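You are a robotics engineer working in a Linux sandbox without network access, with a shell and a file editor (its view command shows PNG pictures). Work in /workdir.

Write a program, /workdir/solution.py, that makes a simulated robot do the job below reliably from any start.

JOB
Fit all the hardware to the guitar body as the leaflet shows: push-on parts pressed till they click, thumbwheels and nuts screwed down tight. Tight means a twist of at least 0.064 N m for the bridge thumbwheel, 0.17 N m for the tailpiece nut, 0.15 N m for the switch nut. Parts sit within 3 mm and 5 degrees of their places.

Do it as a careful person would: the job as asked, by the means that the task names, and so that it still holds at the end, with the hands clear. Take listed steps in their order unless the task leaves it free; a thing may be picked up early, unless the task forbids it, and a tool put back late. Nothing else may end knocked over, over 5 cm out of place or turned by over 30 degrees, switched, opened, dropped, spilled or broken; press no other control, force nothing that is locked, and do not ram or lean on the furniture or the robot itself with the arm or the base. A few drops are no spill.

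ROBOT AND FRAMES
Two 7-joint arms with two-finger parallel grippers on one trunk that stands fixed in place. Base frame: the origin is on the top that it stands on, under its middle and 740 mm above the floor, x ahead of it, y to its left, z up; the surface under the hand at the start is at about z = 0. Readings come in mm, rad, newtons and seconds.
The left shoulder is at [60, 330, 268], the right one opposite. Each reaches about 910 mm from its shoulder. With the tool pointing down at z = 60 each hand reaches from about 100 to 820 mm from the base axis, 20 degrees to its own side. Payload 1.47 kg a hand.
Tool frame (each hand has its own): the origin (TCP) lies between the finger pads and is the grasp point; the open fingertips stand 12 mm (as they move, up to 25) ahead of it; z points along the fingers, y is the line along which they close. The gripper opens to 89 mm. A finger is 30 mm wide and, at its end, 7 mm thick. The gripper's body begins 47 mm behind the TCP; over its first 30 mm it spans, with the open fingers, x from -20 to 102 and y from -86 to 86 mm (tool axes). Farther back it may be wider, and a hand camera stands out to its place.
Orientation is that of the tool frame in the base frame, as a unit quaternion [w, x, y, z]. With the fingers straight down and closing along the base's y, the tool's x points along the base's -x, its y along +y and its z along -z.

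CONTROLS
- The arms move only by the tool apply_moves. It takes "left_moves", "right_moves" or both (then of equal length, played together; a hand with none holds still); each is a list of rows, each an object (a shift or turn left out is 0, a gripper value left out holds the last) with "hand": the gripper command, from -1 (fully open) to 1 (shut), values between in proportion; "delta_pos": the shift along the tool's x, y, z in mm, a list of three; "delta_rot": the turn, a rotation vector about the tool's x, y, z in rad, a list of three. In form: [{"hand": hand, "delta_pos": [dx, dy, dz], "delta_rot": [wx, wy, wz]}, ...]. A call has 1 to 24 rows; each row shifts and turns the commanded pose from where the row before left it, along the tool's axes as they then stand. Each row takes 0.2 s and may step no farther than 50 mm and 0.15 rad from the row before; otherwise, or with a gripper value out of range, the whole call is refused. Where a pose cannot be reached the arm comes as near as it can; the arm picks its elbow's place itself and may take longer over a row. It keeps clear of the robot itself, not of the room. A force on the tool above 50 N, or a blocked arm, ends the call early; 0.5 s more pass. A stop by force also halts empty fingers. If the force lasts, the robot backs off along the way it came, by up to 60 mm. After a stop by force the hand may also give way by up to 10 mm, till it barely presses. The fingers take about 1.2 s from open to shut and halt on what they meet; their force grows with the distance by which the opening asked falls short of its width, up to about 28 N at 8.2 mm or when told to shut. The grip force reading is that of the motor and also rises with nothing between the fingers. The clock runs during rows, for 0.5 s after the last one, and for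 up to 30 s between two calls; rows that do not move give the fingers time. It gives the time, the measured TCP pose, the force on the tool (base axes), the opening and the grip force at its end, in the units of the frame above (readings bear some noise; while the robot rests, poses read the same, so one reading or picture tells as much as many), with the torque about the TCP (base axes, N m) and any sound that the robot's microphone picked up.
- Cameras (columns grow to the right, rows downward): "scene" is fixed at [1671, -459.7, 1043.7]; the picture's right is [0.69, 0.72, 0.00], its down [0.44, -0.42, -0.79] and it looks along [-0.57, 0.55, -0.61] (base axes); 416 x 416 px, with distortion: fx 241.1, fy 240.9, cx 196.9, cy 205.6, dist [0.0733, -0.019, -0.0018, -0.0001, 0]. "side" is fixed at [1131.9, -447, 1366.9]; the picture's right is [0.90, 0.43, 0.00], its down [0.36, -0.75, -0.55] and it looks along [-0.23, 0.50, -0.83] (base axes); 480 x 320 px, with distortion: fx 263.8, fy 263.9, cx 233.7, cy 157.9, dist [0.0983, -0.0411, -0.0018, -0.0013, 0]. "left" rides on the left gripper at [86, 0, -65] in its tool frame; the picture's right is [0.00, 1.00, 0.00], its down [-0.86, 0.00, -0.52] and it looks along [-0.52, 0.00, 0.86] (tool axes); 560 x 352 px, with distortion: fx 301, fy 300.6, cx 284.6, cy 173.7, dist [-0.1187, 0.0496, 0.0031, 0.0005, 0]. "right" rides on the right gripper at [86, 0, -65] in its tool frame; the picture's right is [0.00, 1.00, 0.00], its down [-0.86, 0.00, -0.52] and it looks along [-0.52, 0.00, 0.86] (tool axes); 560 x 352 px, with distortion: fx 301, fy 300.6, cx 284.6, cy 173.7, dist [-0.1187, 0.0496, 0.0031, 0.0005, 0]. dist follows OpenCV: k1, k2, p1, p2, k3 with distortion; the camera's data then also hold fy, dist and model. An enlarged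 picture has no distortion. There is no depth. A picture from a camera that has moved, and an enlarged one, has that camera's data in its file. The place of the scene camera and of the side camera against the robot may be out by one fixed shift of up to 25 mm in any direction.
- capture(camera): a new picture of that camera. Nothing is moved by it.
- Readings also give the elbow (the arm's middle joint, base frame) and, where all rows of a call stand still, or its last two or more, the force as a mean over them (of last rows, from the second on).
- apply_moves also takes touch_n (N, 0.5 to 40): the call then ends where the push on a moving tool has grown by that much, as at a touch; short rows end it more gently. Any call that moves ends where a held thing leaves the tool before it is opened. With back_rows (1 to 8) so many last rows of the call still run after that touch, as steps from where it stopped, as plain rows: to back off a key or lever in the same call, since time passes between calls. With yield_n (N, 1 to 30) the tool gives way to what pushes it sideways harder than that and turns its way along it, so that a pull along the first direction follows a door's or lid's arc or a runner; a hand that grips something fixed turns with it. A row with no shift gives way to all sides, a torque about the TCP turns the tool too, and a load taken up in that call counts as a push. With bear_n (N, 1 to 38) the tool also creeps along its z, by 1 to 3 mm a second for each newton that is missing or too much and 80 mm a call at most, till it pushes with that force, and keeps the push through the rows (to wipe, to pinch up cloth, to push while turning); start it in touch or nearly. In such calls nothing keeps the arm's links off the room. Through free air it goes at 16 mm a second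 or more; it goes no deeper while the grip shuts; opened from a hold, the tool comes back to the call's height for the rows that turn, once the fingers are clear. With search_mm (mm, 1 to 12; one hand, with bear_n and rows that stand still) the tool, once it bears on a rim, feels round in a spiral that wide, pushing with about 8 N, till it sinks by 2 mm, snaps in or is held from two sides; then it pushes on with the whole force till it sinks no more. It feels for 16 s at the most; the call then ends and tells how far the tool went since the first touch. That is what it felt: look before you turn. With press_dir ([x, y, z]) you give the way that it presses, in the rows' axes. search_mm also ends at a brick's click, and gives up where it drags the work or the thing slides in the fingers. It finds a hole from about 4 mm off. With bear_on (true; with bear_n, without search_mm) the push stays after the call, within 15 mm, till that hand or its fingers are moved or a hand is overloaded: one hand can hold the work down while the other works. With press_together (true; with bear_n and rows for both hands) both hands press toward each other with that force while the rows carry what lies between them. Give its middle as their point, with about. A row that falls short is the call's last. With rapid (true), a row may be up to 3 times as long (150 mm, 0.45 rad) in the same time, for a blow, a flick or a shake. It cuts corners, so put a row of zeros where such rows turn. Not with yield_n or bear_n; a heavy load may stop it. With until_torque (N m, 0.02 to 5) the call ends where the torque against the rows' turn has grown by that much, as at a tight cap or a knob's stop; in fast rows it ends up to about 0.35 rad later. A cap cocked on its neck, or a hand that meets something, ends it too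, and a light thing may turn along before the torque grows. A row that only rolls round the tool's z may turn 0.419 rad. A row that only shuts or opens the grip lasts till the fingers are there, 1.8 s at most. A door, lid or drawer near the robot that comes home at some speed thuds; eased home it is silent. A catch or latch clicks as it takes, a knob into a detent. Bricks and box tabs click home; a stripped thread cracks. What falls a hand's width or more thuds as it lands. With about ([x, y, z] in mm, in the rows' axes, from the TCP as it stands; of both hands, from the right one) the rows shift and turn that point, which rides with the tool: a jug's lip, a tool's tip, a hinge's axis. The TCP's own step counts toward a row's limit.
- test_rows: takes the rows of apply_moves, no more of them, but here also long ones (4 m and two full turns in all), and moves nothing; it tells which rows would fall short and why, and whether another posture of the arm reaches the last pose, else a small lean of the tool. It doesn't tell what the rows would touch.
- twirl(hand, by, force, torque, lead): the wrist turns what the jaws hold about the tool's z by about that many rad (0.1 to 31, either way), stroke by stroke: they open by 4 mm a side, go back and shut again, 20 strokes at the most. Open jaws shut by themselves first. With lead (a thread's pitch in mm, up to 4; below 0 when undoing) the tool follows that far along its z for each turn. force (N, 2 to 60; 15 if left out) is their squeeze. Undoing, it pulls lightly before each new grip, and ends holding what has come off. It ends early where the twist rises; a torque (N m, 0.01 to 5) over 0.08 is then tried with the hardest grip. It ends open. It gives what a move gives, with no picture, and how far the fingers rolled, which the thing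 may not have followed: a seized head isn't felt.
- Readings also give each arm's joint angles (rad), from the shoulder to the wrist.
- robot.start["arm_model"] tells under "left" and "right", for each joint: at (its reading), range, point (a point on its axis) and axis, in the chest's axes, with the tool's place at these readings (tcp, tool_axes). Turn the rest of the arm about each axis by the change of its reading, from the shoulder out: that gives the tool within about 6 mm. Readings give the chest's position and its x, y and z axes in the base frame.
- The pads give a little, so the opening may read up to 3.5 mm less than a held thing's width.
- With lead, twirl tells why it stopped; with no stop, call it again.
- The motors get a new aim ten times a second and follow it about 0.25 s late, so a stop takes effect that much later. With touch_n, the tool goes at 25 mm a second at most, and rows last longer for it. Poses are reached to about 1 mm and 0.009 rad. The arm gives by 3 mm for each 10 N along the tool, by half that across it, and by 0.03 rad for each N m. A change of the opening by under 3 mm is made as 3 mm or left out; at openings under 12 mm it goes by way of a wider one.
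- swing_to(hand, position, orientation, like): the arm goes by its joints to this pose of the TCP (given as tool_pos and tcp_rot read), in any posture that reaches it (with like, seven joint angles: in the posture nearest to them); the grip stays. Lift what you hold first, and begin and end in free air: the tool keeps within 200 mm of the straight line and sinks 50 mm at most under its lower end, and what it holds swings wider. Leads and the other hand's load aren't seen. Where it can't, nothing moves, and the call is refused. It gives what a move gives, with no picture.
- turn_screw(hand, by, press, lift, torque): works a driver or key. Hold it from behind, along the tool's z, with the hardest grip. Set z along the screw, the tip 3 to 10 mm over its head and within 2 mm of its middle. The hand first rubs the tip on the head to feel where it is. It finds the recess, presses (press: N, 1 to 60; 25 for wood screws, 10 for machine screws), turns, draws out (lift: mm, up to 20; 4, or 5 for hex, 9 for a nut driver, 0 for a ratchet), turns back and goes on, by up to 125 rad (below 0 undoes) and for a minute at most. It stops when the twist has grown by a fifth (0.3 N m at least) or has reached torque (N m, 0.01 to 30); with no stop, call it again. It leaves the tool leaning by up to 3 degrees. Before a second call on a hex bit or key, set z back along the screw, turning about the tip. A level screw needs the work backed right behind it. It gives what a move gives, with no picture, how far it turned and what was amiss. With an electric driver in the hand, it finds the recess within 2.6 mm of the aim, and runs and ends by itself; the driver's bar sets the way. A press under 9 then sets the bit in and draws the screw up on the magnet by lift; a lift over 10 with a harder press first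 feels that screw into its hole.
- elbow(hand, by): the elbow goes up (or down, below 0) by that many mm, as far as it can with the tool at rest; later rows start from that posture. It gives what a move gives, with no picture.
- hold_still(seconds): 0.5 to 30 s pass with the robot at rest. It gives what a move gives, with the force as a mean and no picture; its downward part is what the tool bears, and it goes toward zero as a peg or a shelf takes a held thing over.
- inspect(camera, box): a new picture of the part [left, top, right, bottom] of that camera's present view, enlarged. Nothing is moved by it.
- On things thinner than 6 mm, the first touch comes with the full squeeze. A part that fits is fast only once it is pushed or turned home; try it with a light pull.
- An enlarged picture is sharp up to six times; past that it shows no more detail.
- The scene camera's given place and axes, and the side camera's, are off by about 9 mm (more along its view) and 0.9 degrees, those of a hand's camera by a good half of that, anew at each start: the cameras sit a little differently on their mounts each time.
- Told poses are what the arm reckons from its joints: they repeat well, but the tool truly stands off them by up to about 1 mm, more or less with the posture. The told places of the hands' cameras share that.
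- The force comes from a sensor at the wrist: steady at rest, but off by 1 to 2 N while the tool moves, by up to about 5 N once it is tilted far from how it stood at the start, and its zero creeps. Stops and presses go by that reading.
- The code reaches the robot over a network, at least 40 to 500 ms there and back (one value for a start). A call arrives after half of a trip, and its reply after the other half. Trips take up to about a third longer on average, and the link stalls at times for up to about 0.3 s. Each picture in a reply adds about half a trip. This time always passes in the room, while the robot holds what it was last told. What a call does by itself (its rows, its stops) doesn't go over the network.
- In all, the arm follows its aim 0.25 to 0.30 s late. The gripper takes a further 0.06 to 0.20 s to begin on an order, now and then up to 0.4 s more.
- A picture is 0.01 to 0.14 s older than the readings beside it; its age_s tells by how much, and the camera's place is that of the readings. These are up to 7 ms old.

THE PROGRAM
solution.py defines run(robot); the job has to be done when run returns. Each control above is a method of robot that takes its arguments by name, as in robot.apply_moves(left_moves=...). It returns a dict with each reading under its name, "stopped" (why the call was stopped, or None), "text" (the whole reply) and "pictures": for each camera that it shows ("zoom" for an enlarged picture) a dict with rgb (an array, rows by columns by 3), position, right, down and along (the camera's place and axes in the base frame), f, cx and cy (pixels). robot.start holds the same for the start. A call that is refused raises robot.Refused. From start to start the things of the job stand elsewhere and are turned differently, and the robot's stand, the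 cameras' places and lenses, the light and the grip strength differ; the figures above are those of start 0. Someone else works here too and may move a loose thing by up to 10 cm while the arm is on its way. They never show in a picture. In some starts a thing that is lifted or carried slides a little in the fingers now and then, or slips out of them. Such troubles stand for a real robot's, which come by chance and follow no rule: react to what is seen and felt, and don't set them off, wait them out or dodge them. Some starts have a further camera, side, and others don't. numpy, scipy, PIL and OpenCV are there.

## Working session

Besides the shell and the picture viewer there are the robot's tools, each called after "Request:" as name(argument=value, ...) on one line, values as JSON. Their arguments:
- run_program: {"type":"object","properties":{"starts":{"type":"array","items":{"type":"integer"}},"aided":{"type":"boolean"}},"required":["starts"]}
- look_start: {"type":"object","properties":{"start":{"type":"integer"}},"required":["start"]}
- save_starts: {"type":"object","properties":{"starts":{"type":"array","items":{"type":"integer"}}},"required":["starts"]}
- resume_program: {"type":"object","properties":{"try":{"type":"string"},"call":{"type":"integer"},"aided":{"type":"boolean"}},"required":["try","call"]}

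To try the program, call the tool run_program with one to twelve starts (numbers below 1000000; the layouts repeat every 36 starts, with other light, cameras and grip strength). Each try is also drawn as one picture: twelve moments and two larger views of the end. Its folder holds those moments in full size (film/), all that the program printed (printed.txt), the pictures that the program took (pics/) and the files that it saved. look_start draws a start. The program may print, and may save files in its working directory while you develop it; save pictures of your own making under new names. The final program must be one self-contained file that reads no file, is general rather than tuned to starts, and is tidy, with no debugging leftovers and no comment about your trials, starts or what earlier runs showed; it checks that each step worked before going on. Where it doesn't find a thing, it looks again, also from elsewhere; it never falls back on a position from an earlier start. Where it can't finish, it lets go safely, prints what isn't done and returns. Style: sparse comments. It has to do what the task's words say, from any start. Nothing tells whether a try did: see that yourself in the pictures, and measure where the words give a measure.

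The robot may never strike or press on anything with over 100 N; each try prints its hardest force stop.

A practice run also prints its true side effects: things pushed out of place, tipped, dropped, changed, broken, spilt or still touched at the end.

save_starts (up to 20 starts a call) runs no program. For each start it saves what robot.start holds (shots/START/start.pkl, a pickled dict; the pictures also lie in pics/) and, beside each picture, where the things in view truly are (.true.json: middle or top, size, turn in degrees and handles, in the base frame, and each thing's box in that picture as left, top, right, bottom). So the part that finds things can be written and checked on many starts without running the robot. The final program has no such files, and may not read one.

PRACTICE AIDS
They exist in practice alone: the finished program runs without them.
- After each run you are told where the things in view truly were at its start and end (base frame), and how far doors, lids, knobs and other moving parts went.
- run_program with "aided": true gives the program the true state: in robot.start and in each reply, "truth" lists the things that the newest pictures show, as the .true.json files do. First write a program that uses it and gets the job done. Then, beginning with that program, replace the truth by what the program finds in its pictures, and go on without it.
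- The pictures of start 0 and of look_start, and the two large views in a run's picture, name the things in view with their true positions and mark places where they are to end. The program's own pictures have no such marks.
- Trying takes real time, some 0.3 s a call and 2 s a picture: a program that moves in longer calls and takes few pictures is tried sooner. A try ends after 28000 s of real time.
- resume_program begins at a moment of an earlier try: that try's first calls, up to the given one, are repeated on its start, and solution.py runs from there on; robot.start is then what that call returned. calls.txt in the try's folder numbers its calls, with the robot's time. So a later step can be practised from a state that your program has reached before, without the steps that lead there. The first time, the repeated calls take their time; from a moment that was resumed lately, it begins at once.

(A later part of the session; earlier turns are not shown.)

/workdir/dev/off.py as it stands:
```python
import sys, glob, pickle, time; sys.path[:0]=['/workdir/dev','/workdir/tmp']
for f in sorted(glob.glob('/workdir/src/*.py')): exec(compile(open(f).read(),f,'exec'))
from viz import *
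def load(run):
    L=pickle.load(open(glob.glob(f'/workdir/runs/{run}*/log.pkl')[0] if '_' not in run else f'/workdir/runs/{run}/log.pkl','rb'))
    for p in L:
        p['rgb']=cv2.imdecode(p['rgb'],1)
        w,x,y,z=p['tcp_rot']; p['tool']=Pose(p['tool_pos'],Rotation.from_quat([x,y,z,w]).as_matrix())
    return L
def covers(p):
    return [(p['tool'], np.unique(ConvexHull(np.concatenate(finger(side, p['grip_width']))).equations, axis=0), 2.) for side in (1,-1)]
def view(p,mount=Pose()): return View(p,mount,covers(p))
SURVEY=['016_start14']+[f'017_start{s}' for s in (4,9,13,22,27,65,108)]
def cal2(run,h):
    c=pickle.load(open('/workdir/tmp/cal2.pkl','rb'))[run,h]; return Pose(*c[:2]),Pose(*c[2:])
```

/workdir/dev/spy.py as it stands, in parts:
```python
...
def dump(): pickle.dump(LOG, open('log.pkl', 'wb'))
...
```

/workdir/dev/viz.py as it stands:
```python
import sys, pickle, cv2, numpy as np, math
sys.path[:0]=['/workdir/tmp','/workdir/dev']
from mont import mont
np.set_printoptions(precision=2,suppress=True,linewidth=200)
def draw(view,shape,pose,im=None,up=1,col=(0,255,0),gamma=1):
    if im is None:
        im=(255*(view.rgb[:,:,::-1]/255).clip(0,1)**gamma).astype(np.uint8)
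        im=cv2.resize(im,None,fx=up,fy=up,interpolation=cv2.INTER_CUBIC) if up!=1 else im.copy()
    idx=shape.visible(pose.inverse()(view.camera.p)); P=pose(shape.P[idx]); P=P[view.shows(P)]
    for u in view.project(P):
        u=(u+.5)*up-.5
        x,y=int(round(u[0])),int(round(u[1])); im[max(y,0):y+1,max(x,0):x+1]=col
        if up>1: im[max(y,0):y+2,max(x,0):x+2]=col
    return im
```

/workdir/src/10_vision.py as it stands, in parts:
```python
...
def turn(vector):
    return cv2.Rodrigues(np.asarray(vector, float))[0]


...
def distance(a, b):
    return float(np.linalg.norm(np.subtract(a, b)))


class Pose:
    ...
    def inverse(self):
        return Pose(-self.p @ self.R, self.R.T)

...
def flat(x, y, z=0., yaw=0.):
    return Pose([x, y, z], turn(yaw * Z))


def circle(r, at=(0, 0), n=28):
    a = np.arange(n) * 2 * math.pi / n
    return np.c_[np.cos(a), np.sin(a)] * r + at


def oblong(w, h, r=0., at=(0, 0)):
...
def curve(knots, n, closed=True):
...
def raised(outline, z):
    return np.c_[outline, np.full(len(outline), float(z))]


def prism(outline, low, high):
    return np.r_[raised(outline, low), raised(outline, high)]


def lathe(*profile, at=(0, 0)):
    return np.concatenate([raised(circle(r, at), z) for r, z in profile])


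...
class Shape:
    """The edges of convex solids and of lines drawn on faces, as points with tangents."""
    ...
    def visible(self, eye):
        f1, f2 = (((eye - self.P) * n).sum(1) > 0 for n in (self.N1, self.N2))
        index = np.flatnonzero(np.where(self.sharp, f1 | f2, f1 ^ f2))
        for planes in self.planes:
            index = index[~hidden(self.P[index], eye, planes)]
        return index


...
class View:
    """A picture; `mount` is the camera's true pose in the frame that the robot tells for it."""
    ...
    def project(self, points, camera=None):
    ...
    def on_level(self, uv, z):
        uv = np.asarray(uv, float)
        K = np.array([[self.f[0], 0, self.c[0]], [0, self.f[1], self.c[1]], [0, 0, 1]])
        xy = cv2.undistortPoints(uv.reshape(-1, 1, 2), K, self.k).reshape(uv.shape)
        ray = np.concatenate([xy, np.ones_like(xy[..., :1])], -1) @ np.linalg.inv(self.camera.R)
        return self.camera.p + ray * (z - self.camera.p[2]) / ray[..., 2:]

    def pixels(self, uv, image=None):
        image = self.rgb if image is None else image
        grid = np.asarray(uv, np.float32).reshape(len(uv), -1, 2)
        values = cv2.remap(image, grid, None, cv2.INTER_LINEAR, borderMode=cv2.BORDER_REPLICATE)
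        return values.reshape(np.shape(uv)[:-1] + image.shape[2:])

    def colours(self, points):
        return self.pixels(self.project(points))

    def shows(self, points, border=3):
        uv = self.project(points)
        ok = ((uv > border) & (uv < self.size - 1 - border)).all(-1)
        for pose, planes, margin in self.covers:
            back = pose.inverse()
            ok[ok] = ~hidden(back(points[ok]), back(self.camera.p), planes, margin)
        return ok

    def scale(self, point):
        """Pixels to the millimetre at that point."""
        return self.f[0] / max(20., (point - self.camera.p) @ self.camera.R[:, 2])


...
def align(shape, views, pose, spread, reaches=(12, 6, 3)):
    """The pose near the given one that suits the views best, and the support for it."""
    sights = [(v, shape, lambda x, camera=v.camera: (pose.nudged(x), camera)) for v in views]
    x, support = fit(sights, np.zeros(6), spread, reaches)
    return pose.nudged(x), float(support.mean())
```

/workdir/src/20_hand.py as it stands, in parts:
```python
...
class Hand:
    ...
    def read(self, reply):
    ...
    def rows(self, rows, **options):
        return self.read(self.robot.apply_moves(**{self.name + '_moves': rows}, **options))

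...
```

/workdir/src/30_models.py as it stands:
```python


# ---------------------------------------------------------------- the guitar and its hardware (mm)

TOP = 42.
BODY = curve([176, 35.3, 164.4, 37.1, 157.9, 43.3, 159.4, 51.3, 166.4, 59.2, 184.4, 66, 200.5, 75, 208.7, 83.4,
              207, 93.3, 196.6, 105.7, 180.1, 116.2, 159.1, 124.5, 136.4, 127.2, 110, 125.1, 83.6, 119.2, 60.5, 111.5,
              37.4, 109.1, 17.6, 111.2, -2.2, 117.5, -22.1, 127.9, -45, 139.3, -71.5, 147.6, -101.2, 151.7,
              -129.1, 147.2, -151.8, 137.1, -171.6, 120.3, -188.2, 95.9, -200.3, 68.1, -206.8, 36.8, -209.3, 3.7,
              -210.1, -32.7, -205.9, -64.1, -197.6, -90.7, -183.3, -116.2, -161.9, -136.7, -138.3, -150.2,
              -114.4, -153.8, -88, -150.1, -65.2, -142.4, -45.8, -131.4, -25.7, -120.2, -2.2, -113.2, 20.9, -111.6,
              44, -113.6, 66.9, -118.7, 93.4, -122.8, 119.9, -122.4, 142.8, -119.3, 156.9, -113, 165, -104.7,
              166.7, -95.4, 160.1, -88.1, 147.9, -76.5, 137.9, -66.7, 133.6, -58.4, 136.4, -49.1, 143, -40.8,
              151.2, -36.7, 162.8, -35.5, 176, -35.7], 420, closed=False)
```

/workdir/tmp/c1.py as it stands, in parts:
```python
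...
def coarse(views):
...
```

View /workdir/tmp/a.png

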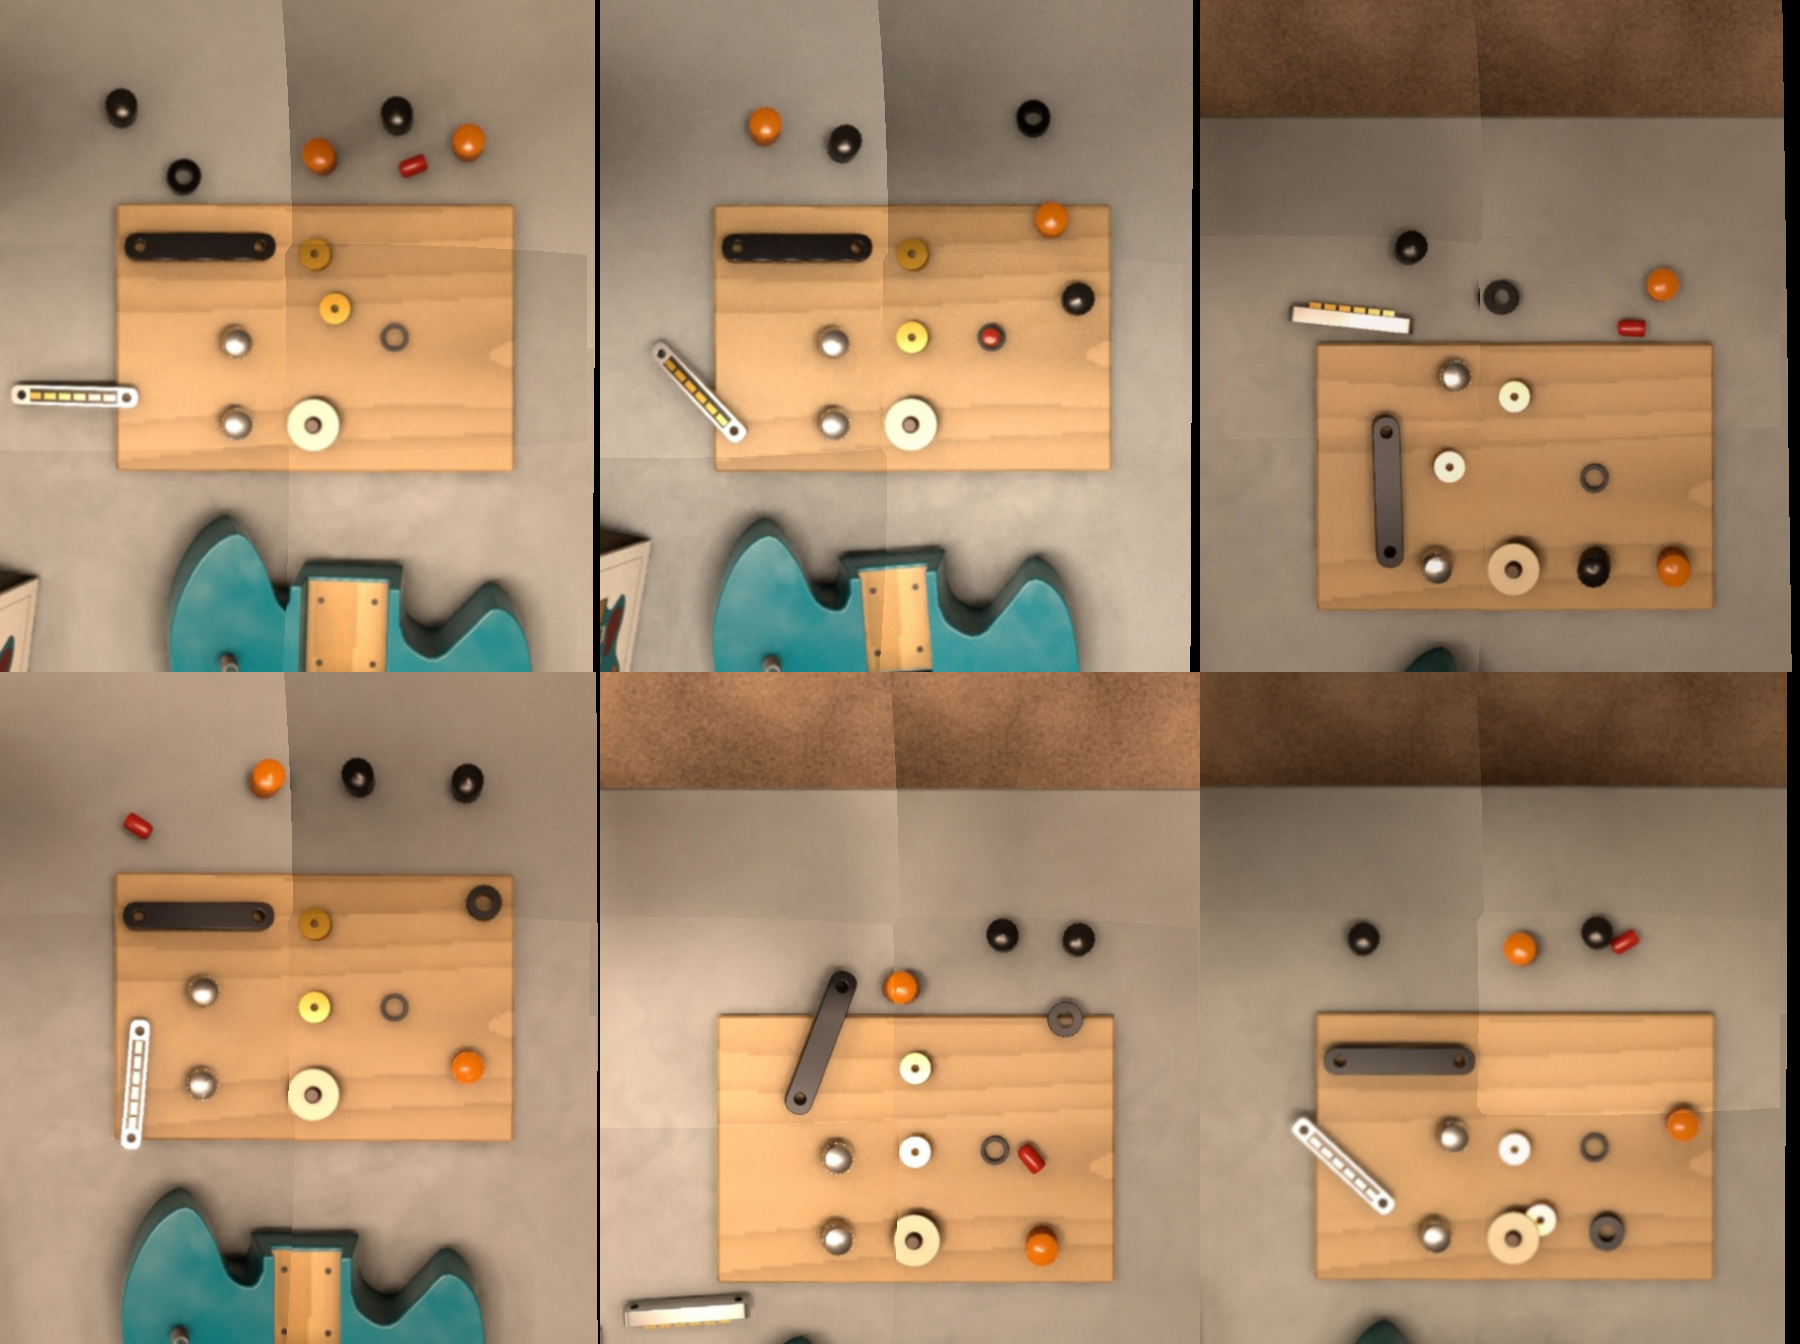

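```bash
cd /workdir && python3 - <<'E'
s=open('src/30_models.py').read()
s=s[:s.index("151.2, -36.7, 162.8")]+'''151.2, -36.7, 162.8, -35.5, 176, -35.7], 420, closed=False)
PLATE = curve([-43.9, 20.7, -49.9, 20, -54.7, 16.4, -59, 12.7, -59.7, 7.4, -57.4, 1.2, -52.6, -3.7, -47.6, -6.3,
               -29.5, -12.9, -9, -19.5, 10.4, -25.1, 26.2, -29.5, 39.8, -31.9, 51.6, -32.3, 64, -31.3, 72.9, -28.8,
               76.9, -25.3, 79, -19.7, 78.8, -14.1, 76.1, -6.3, 70.4, 2.8, 62.8, 11.9, 57, 16.7, 50.1, 19.5,
               42.1, 20.7], 80, closed=False)


def bores(r, height, *places):
    """The two mouths of holes that go right through."""
    return [raised(circle(r, (x, 0))[::way], z) for x in places for z, way in ((height, 1), (0, -1))]


def row(length, y, z):
    return np.array([[x, y, z] for x in np.linspace(-length / 2, length / 2, 9)])


class Kind:
    """A sort of part. Its frame has the origin under its middle, z up and x along its length."""

    def __init__(self, name, colour, solids, loops, skin, width, period=0.):
        self.name, self.colour, self.skin, self.width, self.period = name, colour, skin, width, period
        self.shape = Shape(solids, loops, step=1. if not period else 2.)
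        self.points = np.concatenate(solids)
        self.height = self.points[:, 2].max()
        self.radius = np.linalg.norm(self.points[:, :2], axis=1).max()
        self.middle = self.height / 2 * Z

    def resting(self, roll):
        """Its pose on a level top when rolled about its x."""
        R = turn(roll * X)
        return Pose([0, -(R @ self.middle)[1], -(self.points @ R[2]).min()], R)


def knob(colour):
    return Kind(colour + ' knob', colour, [lathe((11.2, 0), (11.2, 14.6), (10, 16.4), (6, 18.2), (2, 18.8))],
                bores(3.3, 0, 0)[1:], np.r_[raised(circle(7), 14), raised(circle(3.5), 16)], 22.7)


def pickup(colour):
    bobbins = [prism(oblong(70, 18.7, 9.35, (0, y)), 21, 27.3) for y in (9.5, -9.5)]
    poles = [raised(circle(2.55, (x, y), 8), 27.4) for x in range(-25, 26, 10) for y in (9.45, -9.45)]
    return Kind(colour + ' pickup', colour, [prism(oblong(68, 36), 0, 21)] + bobbins, poles,
                np.concatenate([row(50, y, 27) for y in (-15.5, -3.5, 3.5, 15.5)]), 38.1, math.pi)


WHEEL = Kind('thumbwheel', 'brass', [lathe((11.05, 0), (11.05, 7.7))], bores(2.8, 7.7, 0), raised(circle(7), 7.5), 22.9)
NUT = Kind('tailpiece nut', 'chrome', [lathe((11.2, 0), (11.2, 9.6), (8.95, 13), (4.5, 15.3), (1, 16))],
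           bores(3.3, 0, 0)[1:], raised(circle(7), 12), 22.2)
COLLAR = Kind('switch nut', 'black', [lathe((11.9, 0), (11.9, 8.8))], bores(6.05, 8.8, 0), raised(circle(9), 8.5), 24.4)
WASHER = Kind('switch washer', 'cream', [lathe((17.4, 0), (17.4, 2))], bores(6.1, 2, 0), raised(circle(13), 2), 34.8)
TIP = Kind('switch tip', 'red', [lathe((5.5, 0), (6.1, 2.3), (6.1, 16.8), (4.5, 19))], bores(2.4, 0, 0)[1:],
           np.r_[raised(circle(2.5), 7), raised(circle(2.5), 13)], 12.2)
HOLDER = Kind('holder', 'black', [lathe((9.9, 0), (9.9, 4.3))], bores(6.5, 4.3, 0), raised(circle(8.2), 4), 20.)
TAILPIECE = Kind('tailpiece', 'black', [prism(oblong(103, 18.7, 7), 0, 13.3)], bores(4.2, 13.3, -41, 41),
                 row(64, 0, 12), 18.7, math.pi)
BRIDGE = Kind('bridge', 'chrome', [prism(oblong(89.7, 13.9, 4.2), 0, 10.5), prism(oblong(59.6, 6.9), 10.5, 14.8)],
              bores(3, 10.5, -37, 37), row(60, 0, 6), 13.9, math.pi)
RING = Kind('pickup ring', 'cream', [prism(oblong(91.7, 49.9, 3.3), 0, 7.75)],
            [raised(oblong(71.4, 39.5), 7.75), raised(oblong(71.4, 39.5)[::-1], 0)],
            raised(oblong(82, 44.7, 4), 7.5), 49.9, math.pi)
GUARD = Kind('pickguard', 'red', [prism(PLATE, 0, 3.7)], bores(3.15, 3.7, -40, 40),
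             np.r_[row(90, 10, 3), row(60, -6, 3) + 20 * X], 53.2, 2 * math.pi)
BLACK_KNOB, ORANGE_KNOB, BLACK_PICKUP, CREAM_PICKUP = knob('black'), knob('orange'), pickup('black'), pickup('cream')
'''
open('src/30_models.py','w').write(s)
E
cat > src/40_finding.py <<'E'


# ---------------------------------------------------------------- finding parts

class Chart:
    """A picture laid out on one level, with its edges sorted into eight directions."""

    CELL = 1.25

    def __init__(self, view, centre, half, z):
        self.view, self.z = view, z
        n = math.ceil(half / self.CELL)
        steps = np.arange(-n, n + 1) * self.CELL
        self.corner = np.array(centre[:2]) + steps[0]
        self.grid = np.stack([*np.meshgrid(steps + centre[0], steps + centre[1]), np.full((len(steps),) * 2, z)], -1)
        self.seen = view.shows(self.grid.reshape(-1, 3)).reshape(self.grid.shape[:2])
        smooth = cv2.GaussianBlur(view.rgb, (0, 0), max(0.3, 0.4 * view.scale(np.r_[centre[:2], z])))
        rgb = view.pixels(view.project(self.grid), smooth)
        light = np.sqrt(rgb.mean(2) / 100 + 0.25)
        gx, gy = cv2.Sobel(rgb, -1, 1, 0) / 4, cv2.Sobel(rgb, -1, 0, 1) / 4
        xx, yy, xy = (gx * gx).sum(2), (gy * gy).sum(2), (gx * gy).sum(2)
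        self.edges = (xx + yy) / (xx + yy + (20 * light) ** 2) * self.seen
        across = np.arctan2(2 * xy, xx - yy) / 2
        self.layers = np.array([cv2.GaussianBlur(self.edges * (np.cos(across - k * math.pi / 8) ** 8 - 0.27) / 0.73,
                                                 (0, 0), 0.8) for k in range(8)], np.float32)

    def cast(self, points):
        """The cells in which these points appear."""
        eye = self.view.camera.p
        return ((eye + (points - eye) * (self.z - eye[2]) / (points[..., 2:] - eye[2]))[..., :2] - self.corner) / self.CELL

    def match(self, shape, pose, reach):
        """How well the shape's edges match for each shift of up to `reach` cells."""
        index = shape.visible(pose.inverse()(self.view.camera.p))
        weight = np.cumsum(shape.weight[index])
        index = index[np.searchsorted(weight, (np.arange(64) + 0.5) / 64 * weight[-1])]
        at = self.cast(pose(shape.P[index]))
        dx, dy = (self.cast(pose(shape.P[index] + 0.1 * shape.T[index])) - at).T
        layer = np.round(np.arctan2(dx, -dy) / math.pi * 8).astype(int) % 8
        windows = np.lib.stride_tricks.sliding_window_view(self.layers, (2 * reach + 1,) * 2, (1, 2))
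        j, i = (at.round().astype(int) - reach).clip(0, windows.shape[1] - 1).T
        return windows[layer, i, j].mean(0)


def matches(kind, view, centre, radius, rolls=(0,), count=3):
    """The poses round `centre`, on its level, in which the part's edges show best, with their scores."""
    chart = Chart(view, centre, radius + kind.radius + kind.height + 5, centre[2] + kind.height / 2)
    reach, found = math.ceil(radius / Chart.CELL), []
    for roll in rolls:
        rest = kind.resting(roll)
        period = 2 * math.pi if abs(math.sin(roll)) > 0.5 else kind.period
        yaws = np.linspace(0, period, max(1, math.ceil(period * max(kind.radius, 14) / 4.5)), endpoint=False)
        scores = np.array([chart.match(kind.shape, flat(*centre, yaw) @ rest, reach) for yaw in yaws])
        best = scores.max(0)
        i, j = np.nonzero((best == ndimage.maximum_filter(best, 11)) & (best > 0.2))
        for k in np.argsort(-best[i, j])[:count]:
            shift = np.array([j[k] - reach, i[k] - reach, 0]) * Chart.CELL
            found.append((best[i[k], j[k]], flat(*(centre + shift), yaws[scores[:, i[k], j[k]].argmax()]) @ rest))
    return sorted(found, key=lambda f: -f[0])
E
cat >> dev/off.py <<'E'
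KINDS={'saddle bridge':BRIDGE,'tailpiece':TAILPIECE,'switch washer':WASHER,'black pickup':BLACK_PICKUP,'cream pickup':CREAM_PICKUP,'pickup ring':RING,'bridge thumbwheel':WHEEL,'tailpiece nut':NUT,'volume knob':BLACK_KNOB,'tone knob':ORANGE_KNOB,'switch nut':COLLAR,'switch tip':TIP,'pickguard':GUARD}
def things(L):
    T=[]
    for p in L:
        t=p['truth'] or []
        for o in (t['things'] if isinstance(t,dict) else t):
            if not any(o['name']==q['name'] and distance(o['centre'],q['centre'])<5 for q in T): T.append(o)
    return T
E
cat > tmp/f1.py <<'E'
exec(open('dev/off.py').read())
L=load(SURVEY[0]); print(type(L[12]['truth'])); 
for o in things(L): print(o['name'],o['centre'],o.get('tilt'))
E
python3 tmp/f1.py
```

```text
<class 'list'>
guitar body [541.0, 25.0, 35.0] 0
saddle bridge [351.0, 324.0, 12.0] 6
tailpiece [438.0, 427.0, 15.0] 0
switch washer [520.0, 305.0, 19.0] 0
black pickup [670.0, -252.0, 20.0] 13
pickup ring [545.0, -267.0, 12.0] 0
cream pickup [613.0, -361.0, 22.0] 0
pickup ring [512.0, -361.0, 12.0] 0
bridge thumbwheel [534.0, 385.0, 12.0] 0
tailpiece nut [464.0, 305.0, 16.0] 0
bridge thumbwheel [520.0, 423.0, 12.0] 0
tailpiece nut [464.0, 361.0, 16.0] 0
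volume knob [627.0, 502.0, 9.0] 0
volume knob [522.0, 492.0, 9.0] 0
tone knob [384.0, 526.0, 9.0] 0
tone knob [577.0, 521.0, 9.0] 0
pickguard [417.0, -309.0, 20.0] 0
pickup board [520.0, -315.0, 9.0] 0
guitar leaflet [204.0, -3.0, 133.0] 0
switch nut [428.0, 479.0, 5.0] 0
fittings board [520.0, 365.0, 12.0] 0
switch tip [588.0, 487.0, 6.0] 89
```

```bash
cd /workdir && sed -i "s/'volume knob':BLACK_KNOB,'tone knob':ORANGE_KNOB/'volume knob':ORANGE_KNOB,'tone knob':BLACK_KNOB/" dev/off.py && cat > tmp/f2.py <<'E'
exec(open('dev/off.py').read())
from multiprocessing import Pool
cv2.setNumThreads(1)
def white(L,h,G,M):
    c=[]
    ring=np.concatenate([raised(BODY,0)*[1,s,1] for s in (1.2,1.3)]); ring=G(ring[np.abs(ring[:,0])<130])
    for p in L:
        if p['tag']=='cal' and p['hand']==h:
            v=view(p,M); c.append(v.colours(ring[v.shows(ring)]))
    c=np.concatenate(c); return np.median(c/c.mean(1,keepdims=True),0)
def one(run):
    L=load(run); T=things(L); rows=[]
    for h in ('left','right'):
        G,M=cal2(run,h); W=white(L,h,G,M)
        V=[view(p,M) for p in L if p['tag'].startswith('tile') and p['hand']==h]
        for kind in list(KINDS.values())+[HOLDER]:
            t=time.time(); found=[]
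            rolls={TIP:(0,math.pi/2),BRIDGE:(0,math.pi/2)}.get(kind,(0,))
            for v in V:
                c=v.on_level([v.size/2],8.)[0]
                for dy in (-110,0,110):
                    for dx in (-55,55):
                        found+=[(s,p,v) for s,p in matches(kind,v,c+[dx,dy,0],58,rolls)]
            found.sort(key=lambda f:-f[0]); keep=[]
            for f in found:
                if all(distance(f[1](kind.middle),k[1](kind.middle))>12 for k in keep): keep.append(f)
            t=time.time()-t
            for s,p,v in keep[:14]:
                p2,sup=align(kind.shape,[v],p,[3,3,.1,3,3,5 if kind.period or kind is TIP else 0],(6,4,3))
                c=p2(kind.middle)
                o=min(T,key=lambda o:distance(o['centre'][:2],c[:2])); d=distance(o['centre'][:2],c[:2])
                lab=o['name'] if d<(20 if kind is GUARD else 10) else '-'
                col=v.colours(p2(kind.skin))/W; ref=np.median(v.rgb[::4,::4].mean(2))
                rows.append(dict(run=run,h=h,kind=kind.name,ok=KINDS.get(lab) is kind,lab=lab,s=s,sup=sup,col=col,ref=ref,c=c,d=d,t=t,W=W))
    return rows,T
if __name__=='__main__':
    with Pool(2) as P: R=P.map(one,SURVEY)
    pickle.dump(R,open('tmp/f2.pkl','wb'))
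E
time OMP_NUM_THREADS=1 OPENBLAS_NUM_THREADS=1 python3 tmp/f2.py
cat > tmp/f3.py <<'E'
exec(open('dev/off.py').read())
R=pickle.load(open('tmp/f2.pkl','rb')); rows=[r for a,T in R for r in a]
print(np.array([r['W'] for r in rows if r['kind']=='holder'][::14]).T)
for name,k in KINDS.items():
    a=[r for r in rows if r['kind']==k.name]; ok=[r for r in a if r['ok']]; n=sum(o['name']==name for _,T in R for o in T)
    def feat(rs):
        m=np.array([np.median(r['col'],0)/r['ref'] for r in rs]); return np.c_[m.mean(1),m[:,1]/m[:,0],m[:,2]/m[:,0]]
    f=feat(ok)
    print(f"{k.name:14s} {len(ok)}/{n} t={np.mean([r['t'] for r in a]):.1f} s {min(r['s'] for r in ok):.2f}-{max(r['s'] for r in ok):.2f} sup {min(r['sup'] for r in ok):.2f}-{max(r['sup'] for r in ok):.2f} col",f.min(0),f.max(0))
    bad={}
    for r in a:
        if not r['ok']: bad.setdefault(r['lab'],[]).append(r)
    print('     ',[(l,round(float(max(r['s'] for r in b)),2),round(max(r['sup'] for r in b),2)) for l,b in sorted(bad.items(),key=lambda b:-max(r['s'] for r in b[1]))][:5])
E
python3 tmp/f3.py
```

```text
[[1.13 1.12 1.1  1.1  1.15 1.07 1.16 1.13 1.14 1.12 1.13 1.12 1.12 1.15 1.05 1.03]
 [1.01 1.   1.01 0.99 1.   1.02 1.   1.   1.   1.01 1.01 1.01 1.01 1.   1.02 1.03]
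 [0.86 0.88 0.89 0.91 0.85 0.91 0.84 0.87 0.86 0.86 0.86 0.87 0.88 0.85 0.94 0.95]]
bridge         8/8 t=2.9 s 0.42-0.65 sup 0.64-0.86 col [0.96 0.84 0.46] [1.89 1.15 1.31]
      [('-', 0.67, 0.75), ('tailpiece', 0.53, 0.63), ('guitar body', 0.44, 0.46), ('switch tip', 0.44, 0.5)]
tailpiece      8/8 t=1.8 s 0.65-0.80 sup 0.70-0.91 col [0.19 0.85 0.86] [0.75 0.98 1.05]
      [('-', 0.65, 0.79), ('saddle bridge', 0.47, 0.59), ('switch tip', 0.42, 0.41)]
switch washer  8/8 t=0.6 s 0.61-0.74 sup 0.80-0.91 col [1.42 0.92 0.8 ] [1.67 1.13 1.09]
      [('volume knob', 0.37, 0.47), ('-', 0.36, 0.62), ('tone knob', 0.36, 0.52), ('tailpiece nut', 0.35, 0.44), ('switch nut', 0.34, 0.44)]
black pickup   9/8 t=2.0 s 0.29-0.49 sup 0.69-0.89 col [0.19 0.83 0.76] [1.1  0.97 0.96]
      [('-', 0.48, 0.63), ('cream pickup', 0.46, 0.85), ('tailpiece', 0.43, 0.56), ('pickup ring', 0.35, 0.55), ('saddle bridge', 0.34, 0.47)]
cream pickup   8/8 t=2.0 s 0.36-0.46 sup 0.77-0.85 col [1.24 0.89 0.72] [1.6  0.94 0.82]
      [('black pickup', 0.49, 0.89), ('-', 0.48, 0.63), ('tailpiece', 0.43, 0.56), ('pickup ring', 0.35, 0.55), ('saddle bridge', 0.34, 0.47)]
pickup ring    16/16 t=1.8 s 0.40-0.80 sup 0.81-0.98 col [1.45 0.95 0.93] [2.08 1.13 1.16]
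      [('-', 0.53, 0.71), ('cream pickup', 0.38, 0.58), ('black pickup', 0.37, 0.58), ('guitar body', 0.36, 0.34), ('pickguard', 0.25, 0.32)]
thumbwheel     16/16 t=0.6 s 0.50-0.71 sup 0.71-0.92 col [0.63 0.74 0.22] [1.96 1.13 1.33]
      [('switch nut', 0.72, 0.74), ('tone knob', 0.69, 0.87), ('volume knob', 0.66, 0.83), ('-', 0.63, 0.8), ('switch tip', 0.62, 0.57)]
tailpiece nut  16/16 t=0.7 s 0.47-0.59 sup 0.63-0.77 col [0.65 0.85 0.72] [1.11 0.96 0.95]
      [('tone knob', 0.8, 0.95), ('switch nut', 0.78, 0.87), ('volume knob', 0.78, 0.9), ('bridge thumbwheel', 0.76, 0.91), ('-', 0.67, 0.79)]
orange knob    16/16 t=0.8 s 0.59-0.77 sup 0.72-0.84 col [0.47 0.52 0.04] [0.9  0.57 0.1 ]
      [('tone knob', 0.77, 0.87), ('switch nut', 0.74, 0.74), ('bridge thumbwheel', 0.73, 0.79), ('-', 0.67, 0.74), ('switch tip', 0.65, 0.56)]
black knob     16/16 t=0.8 s 0.61-0.77 sup 0.74-0.87 col [0.11 0.69 0.53] [0.28 0.84 0.78]
      [('volume knob', 0.77, 0.84), ('switch nut', 0.74, 0.74), ('bridge thumbwheel', 0.73, 0.79), ('-', 0.67, 0.74), ('switch tip', 0.65, 0.56)]
switch nut     8/8 t=0.6 s 0.46-0.75 sup 0.77-0.88 col [0.03 0.73 0.64] [0.85 0.98 1.05]
      [('tone knob', 0.68, 0.7), ('volume knob', 0.64, 0.74), ('bridge thumbwheel', 0.6, 0.71), ('-', 0.6, 0.67), ('switch tip', 0.57, 0.49)]
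switch tip     7/7 t=1.0 s 0.38-0.64 sup 0.72-0.82 col [0.41 0.29 0.23] [0.78 0.39 0.34]
      [('switch washer', 0.6, 0.78), ('-', 0.6, 0.77), ('tailpiece nut', 0.59, 0.7), ('tone knob', 0.55, 0.72), ('black pickup', 0.49, 0.69)]
pickguard      10/8 t=3.6 s 0.36-0.58 sup 0.34-0.84 col [0.53 0.46 0.4 ] [1.45 0.86 0.86]
      [('-', 0.48, 0.54), ('tailpiece', 0.45, 0.62), ('switch tip', 0.42, 0.43), ('pickup ring', 0.4, 0.56), ('saddle bridge', 0.38, 0.5)]
real	2m47.013s
user	5m19.371s
sys	0m10.290s
```

```bash
cd /workdir && cat > tmp/s1.py <<'E'
__name__='x'
exec(open('tmp/c1.py').read())
import json
out=[];st=[]
for s in range(36):
    S=pickle.load(open(f'shots/{s}/start.pkl','rb'))
    T=[o for f in glob.glob(f'shots/{s}/pics/*.true.json') for o in json.load(open(f))['things']]
    g=[o for o in T if o['name']=='guitar body'][0]; l=[o for o in T if o['name']=='guitar leaflet']
    r=coarse([View(S['pictures']['scene'])])
    out.append([r[0],r[1]-g['centre'][0],r[2]-g['centre'][1],math.degrees(r[3])-g['yaw']])
    if l: st.append(l[0]['centre']+l[0]['size']+[l[0]['yaw']])
print(np.array(out).T.round(2)); st=np.array(st); print(st.min(0),st.max(0),len(st))
E
python3 tmp/s1.py; grep -h -A3 "bear_n" runs/012_start0/printed.txt | head -30; sed -n 1,3p runs/012_start0/calls.txt
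```

```text
[[  0.79   0.75   0.8    0.79   0.58   0.77   0.78   0.01   0.11   0.72   0.76   0.78   0.77   0.78   0.78   0.36   0.78   0.43   0.73   0.81   0.79   0.76   0.77   0.76   0.79   0.8    0.79   0.62
    0.81   0.58   0.74   0.8    0.42   0.77   0.68   0.77]
 [ 33.   -16.    28.     7.   -11.     7.    -1.   -38.   -52.    -1.    -3.    -2.    16.    13.    19.    16.   -30.    -1.    -8.    24.     7.     2.   -27.   -27.   -37.    37.    23.    22.
    6.    14.   -35.    -9.   -17.   -13.     3.    -9.  ]
 [ 15.    -9.   -11.    33.   -13.   -14.   -16.    13.    71.     0.   -27.   -21.    -9.    16.    -9.    12.     6.   -17.     4.    12.    21.   -10.   -23.    12.    12.   -12.    36.    -2.
  -35.    26.    10.    -6.   -17.    -3.     8.   -25.  ]
 [ -1.33   1.54   0.81   0.54  -2.33  -1.06   1.81 155.51  54.24   0.94   0.67  -1.19  -1.06   1.67   0.81   0.94   1.67  -0.46  -0.19  -1.19  -0.19   1.67   1.67   1.67  -1.06  -1.19  -2.06  -1.33
    1.54   0.81   1.67  -0.19  -4.79  -0.19  -1.19  -0.33]]
  #6 t=669 apply_moves r {'bear_n': 10, 'yield_n': 2} p=[629.4, -130.6, 89.2] F=[-1.7, -0.2, 9.5] Mz=0.03 w=0.0 g=22.0  
bottom at 64.6
  #7 t=670 apply_moves r {'bear_n': 20, 'yield_n': 2} p=[629.3, -130.6, 89.0] F=[-3.7, -0.9, 18.5] Mz=0.02 w=0.0 g=22.3  
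bottom at 64.4
  #8 t=672 apply_moves r {'bear_n': 30, 'yield_n': 2} p=[628.6, -130.9, 88.1] F=[-2.2, -1.0, 26.8] Mz=0.02 w=0.0 g=22.4  ['heard: snap']
bottom at 63.49999999999999
  #9 t=673 apply_moves r {'bear_n': 38, 'yield_n': 2} p=[628.3, -131.0, 88.0] F=[-2.6, -0.7, 36.4] Mz=0.01 w=0.0 g=21.8  
bottom at 63.4
  #10 t=674 apply_moves r  p=[620.0, -133.9, 105.0] F=[0.1, 0.5, 0.3] Mz=0.02 w=0.0 g=22.6  
Traceback (most recent call last):
1 3.5 s swing_to
2 7.4 s swing_to
3 9.0 s apply_movesTraceback (most recent call last):
  File "/workdir/tmp/s1.py", line 12, in <module>
    print(np.array(out).T.round(2)); st=np.array(st); print(st.min(0),st.max(0),len(st))
                                                            ~~~~~~^^^
    return umr_minimum(a, axis, None, out, keepdims, initial, where)
ValueError: zero-size array to reduction operation minimum which has no identity
```

```bash
cd /workdir && cat > tmp/s2.py <<'E'
exec(open('dev/off.py').read())
import json
def outline_search(views):
    cell=4.
    grid=np.stack([*np.meshgrid(np.arange(200,860,cell),np.arange(-500,500,cell))],-1); grid=np.dstack([grid,np.full(grid.shape[:2],TOP)])
    votes=[]
    for v in views:
        seen=v.shows(grid.reshape(-1,3)).reshape(grid.shape[:2]); r,g,b=np.moveaxis(v.colours(grid)+10,-1,0); t=np.log((g+b)/r)
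        lo,hi=np.percentile(t[seen],[30,97]); votes.append(seen*np.clip((t-lo)/(hi-lo)*4-1.5,-1,1))
    S=np.mean(votes,0).astype(np.float32); best=(-1e9,)
    for yaw in np.arange(0,2*math.pi,.05):
        T=np.zeros((121,121),np.float32); P=flat(0,0,0,yaw)(raised(BODY,0))[:,:2]/cell+60
        cv2.fillPoly(T,[P.round().astype(np.int32)],1); T=2*T-cv2.dilate(T,np.ones((13,13)))
        R=cv2.filter2D(S,-1,T,borderType=cv2.BORDER_CONSTANT)/np.abs(T).sum()
        i,j=np.unravel_index(R.argmax(),R.shape); best=max(best,(R[i,j],*grid[i,j,:2],yaw))
    return best
out=[]
for s in range(36):
    S=pickle.load(open(f'shots/{s}/start.pkl','rb'))
    T=[o for f in glob.glob(f'shots/{s}/pics/*.true.json') for o in json.load(open(f))['things']]
    g=[o for o in T if o['name']=='guitar body'][0]
    r=outline_search([View(S['pictures']['scene'])])
    out.append([r[0],r[1]-g['centre'][0],r[2]-g['centre'][1],math.degrees(r[3])-g['yaw']])
out=np.array(out); print(out.min(0),out.max(0))
for run in SURVEY:
    L=load(run); o=[o for o in things(L) if 'leaflet' in o['name']][0]
    print(o['centre'],o['size'],o['yaw'],[np.array(outline_search([view(p) for p in L if p['tag']=='cal' and p['hand']==h])) for h in ('left','right')],cal2(run,'left')[0].p[:2])
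E
python3 tmp/s2.py; python3 - <<'E'
import pickle
S=pickle.load(open('/workdir/shots/0/start.pkl','rb')); print(S.keys()); print(S['text'][:600])
E
```

```text
[  0.47 -37.   -35.    -2.33] [ 0.81 37.   32.    2.67]
[204.0, -3.0, 133.0] [420.0, 193.0, 265.0] 83.0 [array([  0.47, 540.  ,  24.  ,   1.55]), array([  0.45, 540.  ,  28.  ,   1.55])] [539.75  24.79]
[206.0, 30.0, 133.0] [420.0, 193.0, 265.0] 80.0 [array([  0.41, 520.  ,  28.  ,   1.65]), array([  0.49, 520.  ,  32.  ,   1.65])] [516.39  32.49]
[207.0, -18.0, 133.0] [420.0, 193.0, 265.0] 99.0 [array([  0.39, 536.  , -76.  ,   1.5 ]), array([  0.38, 536.  , -76.  ,   1.45])] [536.29 -75.19]
[208.0, 19.0, 133.0] [420.0, 193.0, 265.0] 97.0 [array([  0.44, 512.  ,  24.  ,   1.55]), array([  0.45, 512.  ,  24.  ,   1.55])] [513.26  24.97]
[200.0, -75.0, 133.0] [420.0, 193.0, 265.0] 90.0 [array([  0.4 , 528.  , -80.  ,   1.55]), array([  0.34, 524.  , -76.  ,   1.55])] [527.21 -79.75]
[208.0, -41.0, 133.0] [420.0, 193.0, 265.0] 93.0 [array([  0.41, 528.  , -64.  ,   1.65]), array([  0.38, 532.  , -64.  ,   1.65])] [528.97 -64.39]
[203.0, -13.0, 133.0] [420.0, 193.0, 265.0] 93.0 [array([  0.41, 532.  ,  28.  ,   1.55]), array([  0.46, 532.  ,  24.  ,   1.55])] [529.89  26.64]
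[208.0, 11.0, 133.0] [420.0, 193.0, 265.0] 83.0 [array([  0.39, 536.  , -36.  ,   1.6 ]), array([  0.43, 540.  , -36.  ,   1.65])] [538.54 -33.87]
dict_keys(['stopped', 'text', 'time', 'left_tool_pos', 'left_tcp_rot', 'left_wrist_force', 'left_moment', 'left_grip_width', 'left_grasp_force', 'left_joint angles', 'left_elbow', 'right_tool_pos', 'right_tcp_rot', 'right_wrist_force', 'right_moment', 'right_grip_width', 'right_grasp_force', 'right_joint angles', 'right_elbow', 'chest position', 'chest axes', 'pictures', 'arm_model'])
time: 0.0
left_tool_pos: [393.8, 242.8, 286.8]
left_tcp_rot: [0.001, -0.001, 1.0, -0.001]
left_wrist_force: [0.0, 0.0, 0.0]
left_moment: [0.0, 0.0, 0.0]
left_grip_width: 88.9
left_grasp_force: 0.1
left_joint angles: [1.398, -0.784, -0.836, 2.272, -0.555, 1.473, -2.347]
left_elbow: [67.1, 516.0, 500.1]
right_tool_pos: [452.0, -98.4, 269.5]
right_tcp_rot: [0.0, 0.0, 1.0, 0.0]
right_wrist_force: [0.0, 0.0, 0.0]
right_moment: [0.0, 0.0, 0.0]
right_grip_width: 88.9
right_grasp_force: 0.1
right_joint angles: [0.531, -0.072, 0.002, 2.0, 0.0, 1.213, -2.608]
right_elbow: [86.9, -314.3, 564.1]
chest pos
```

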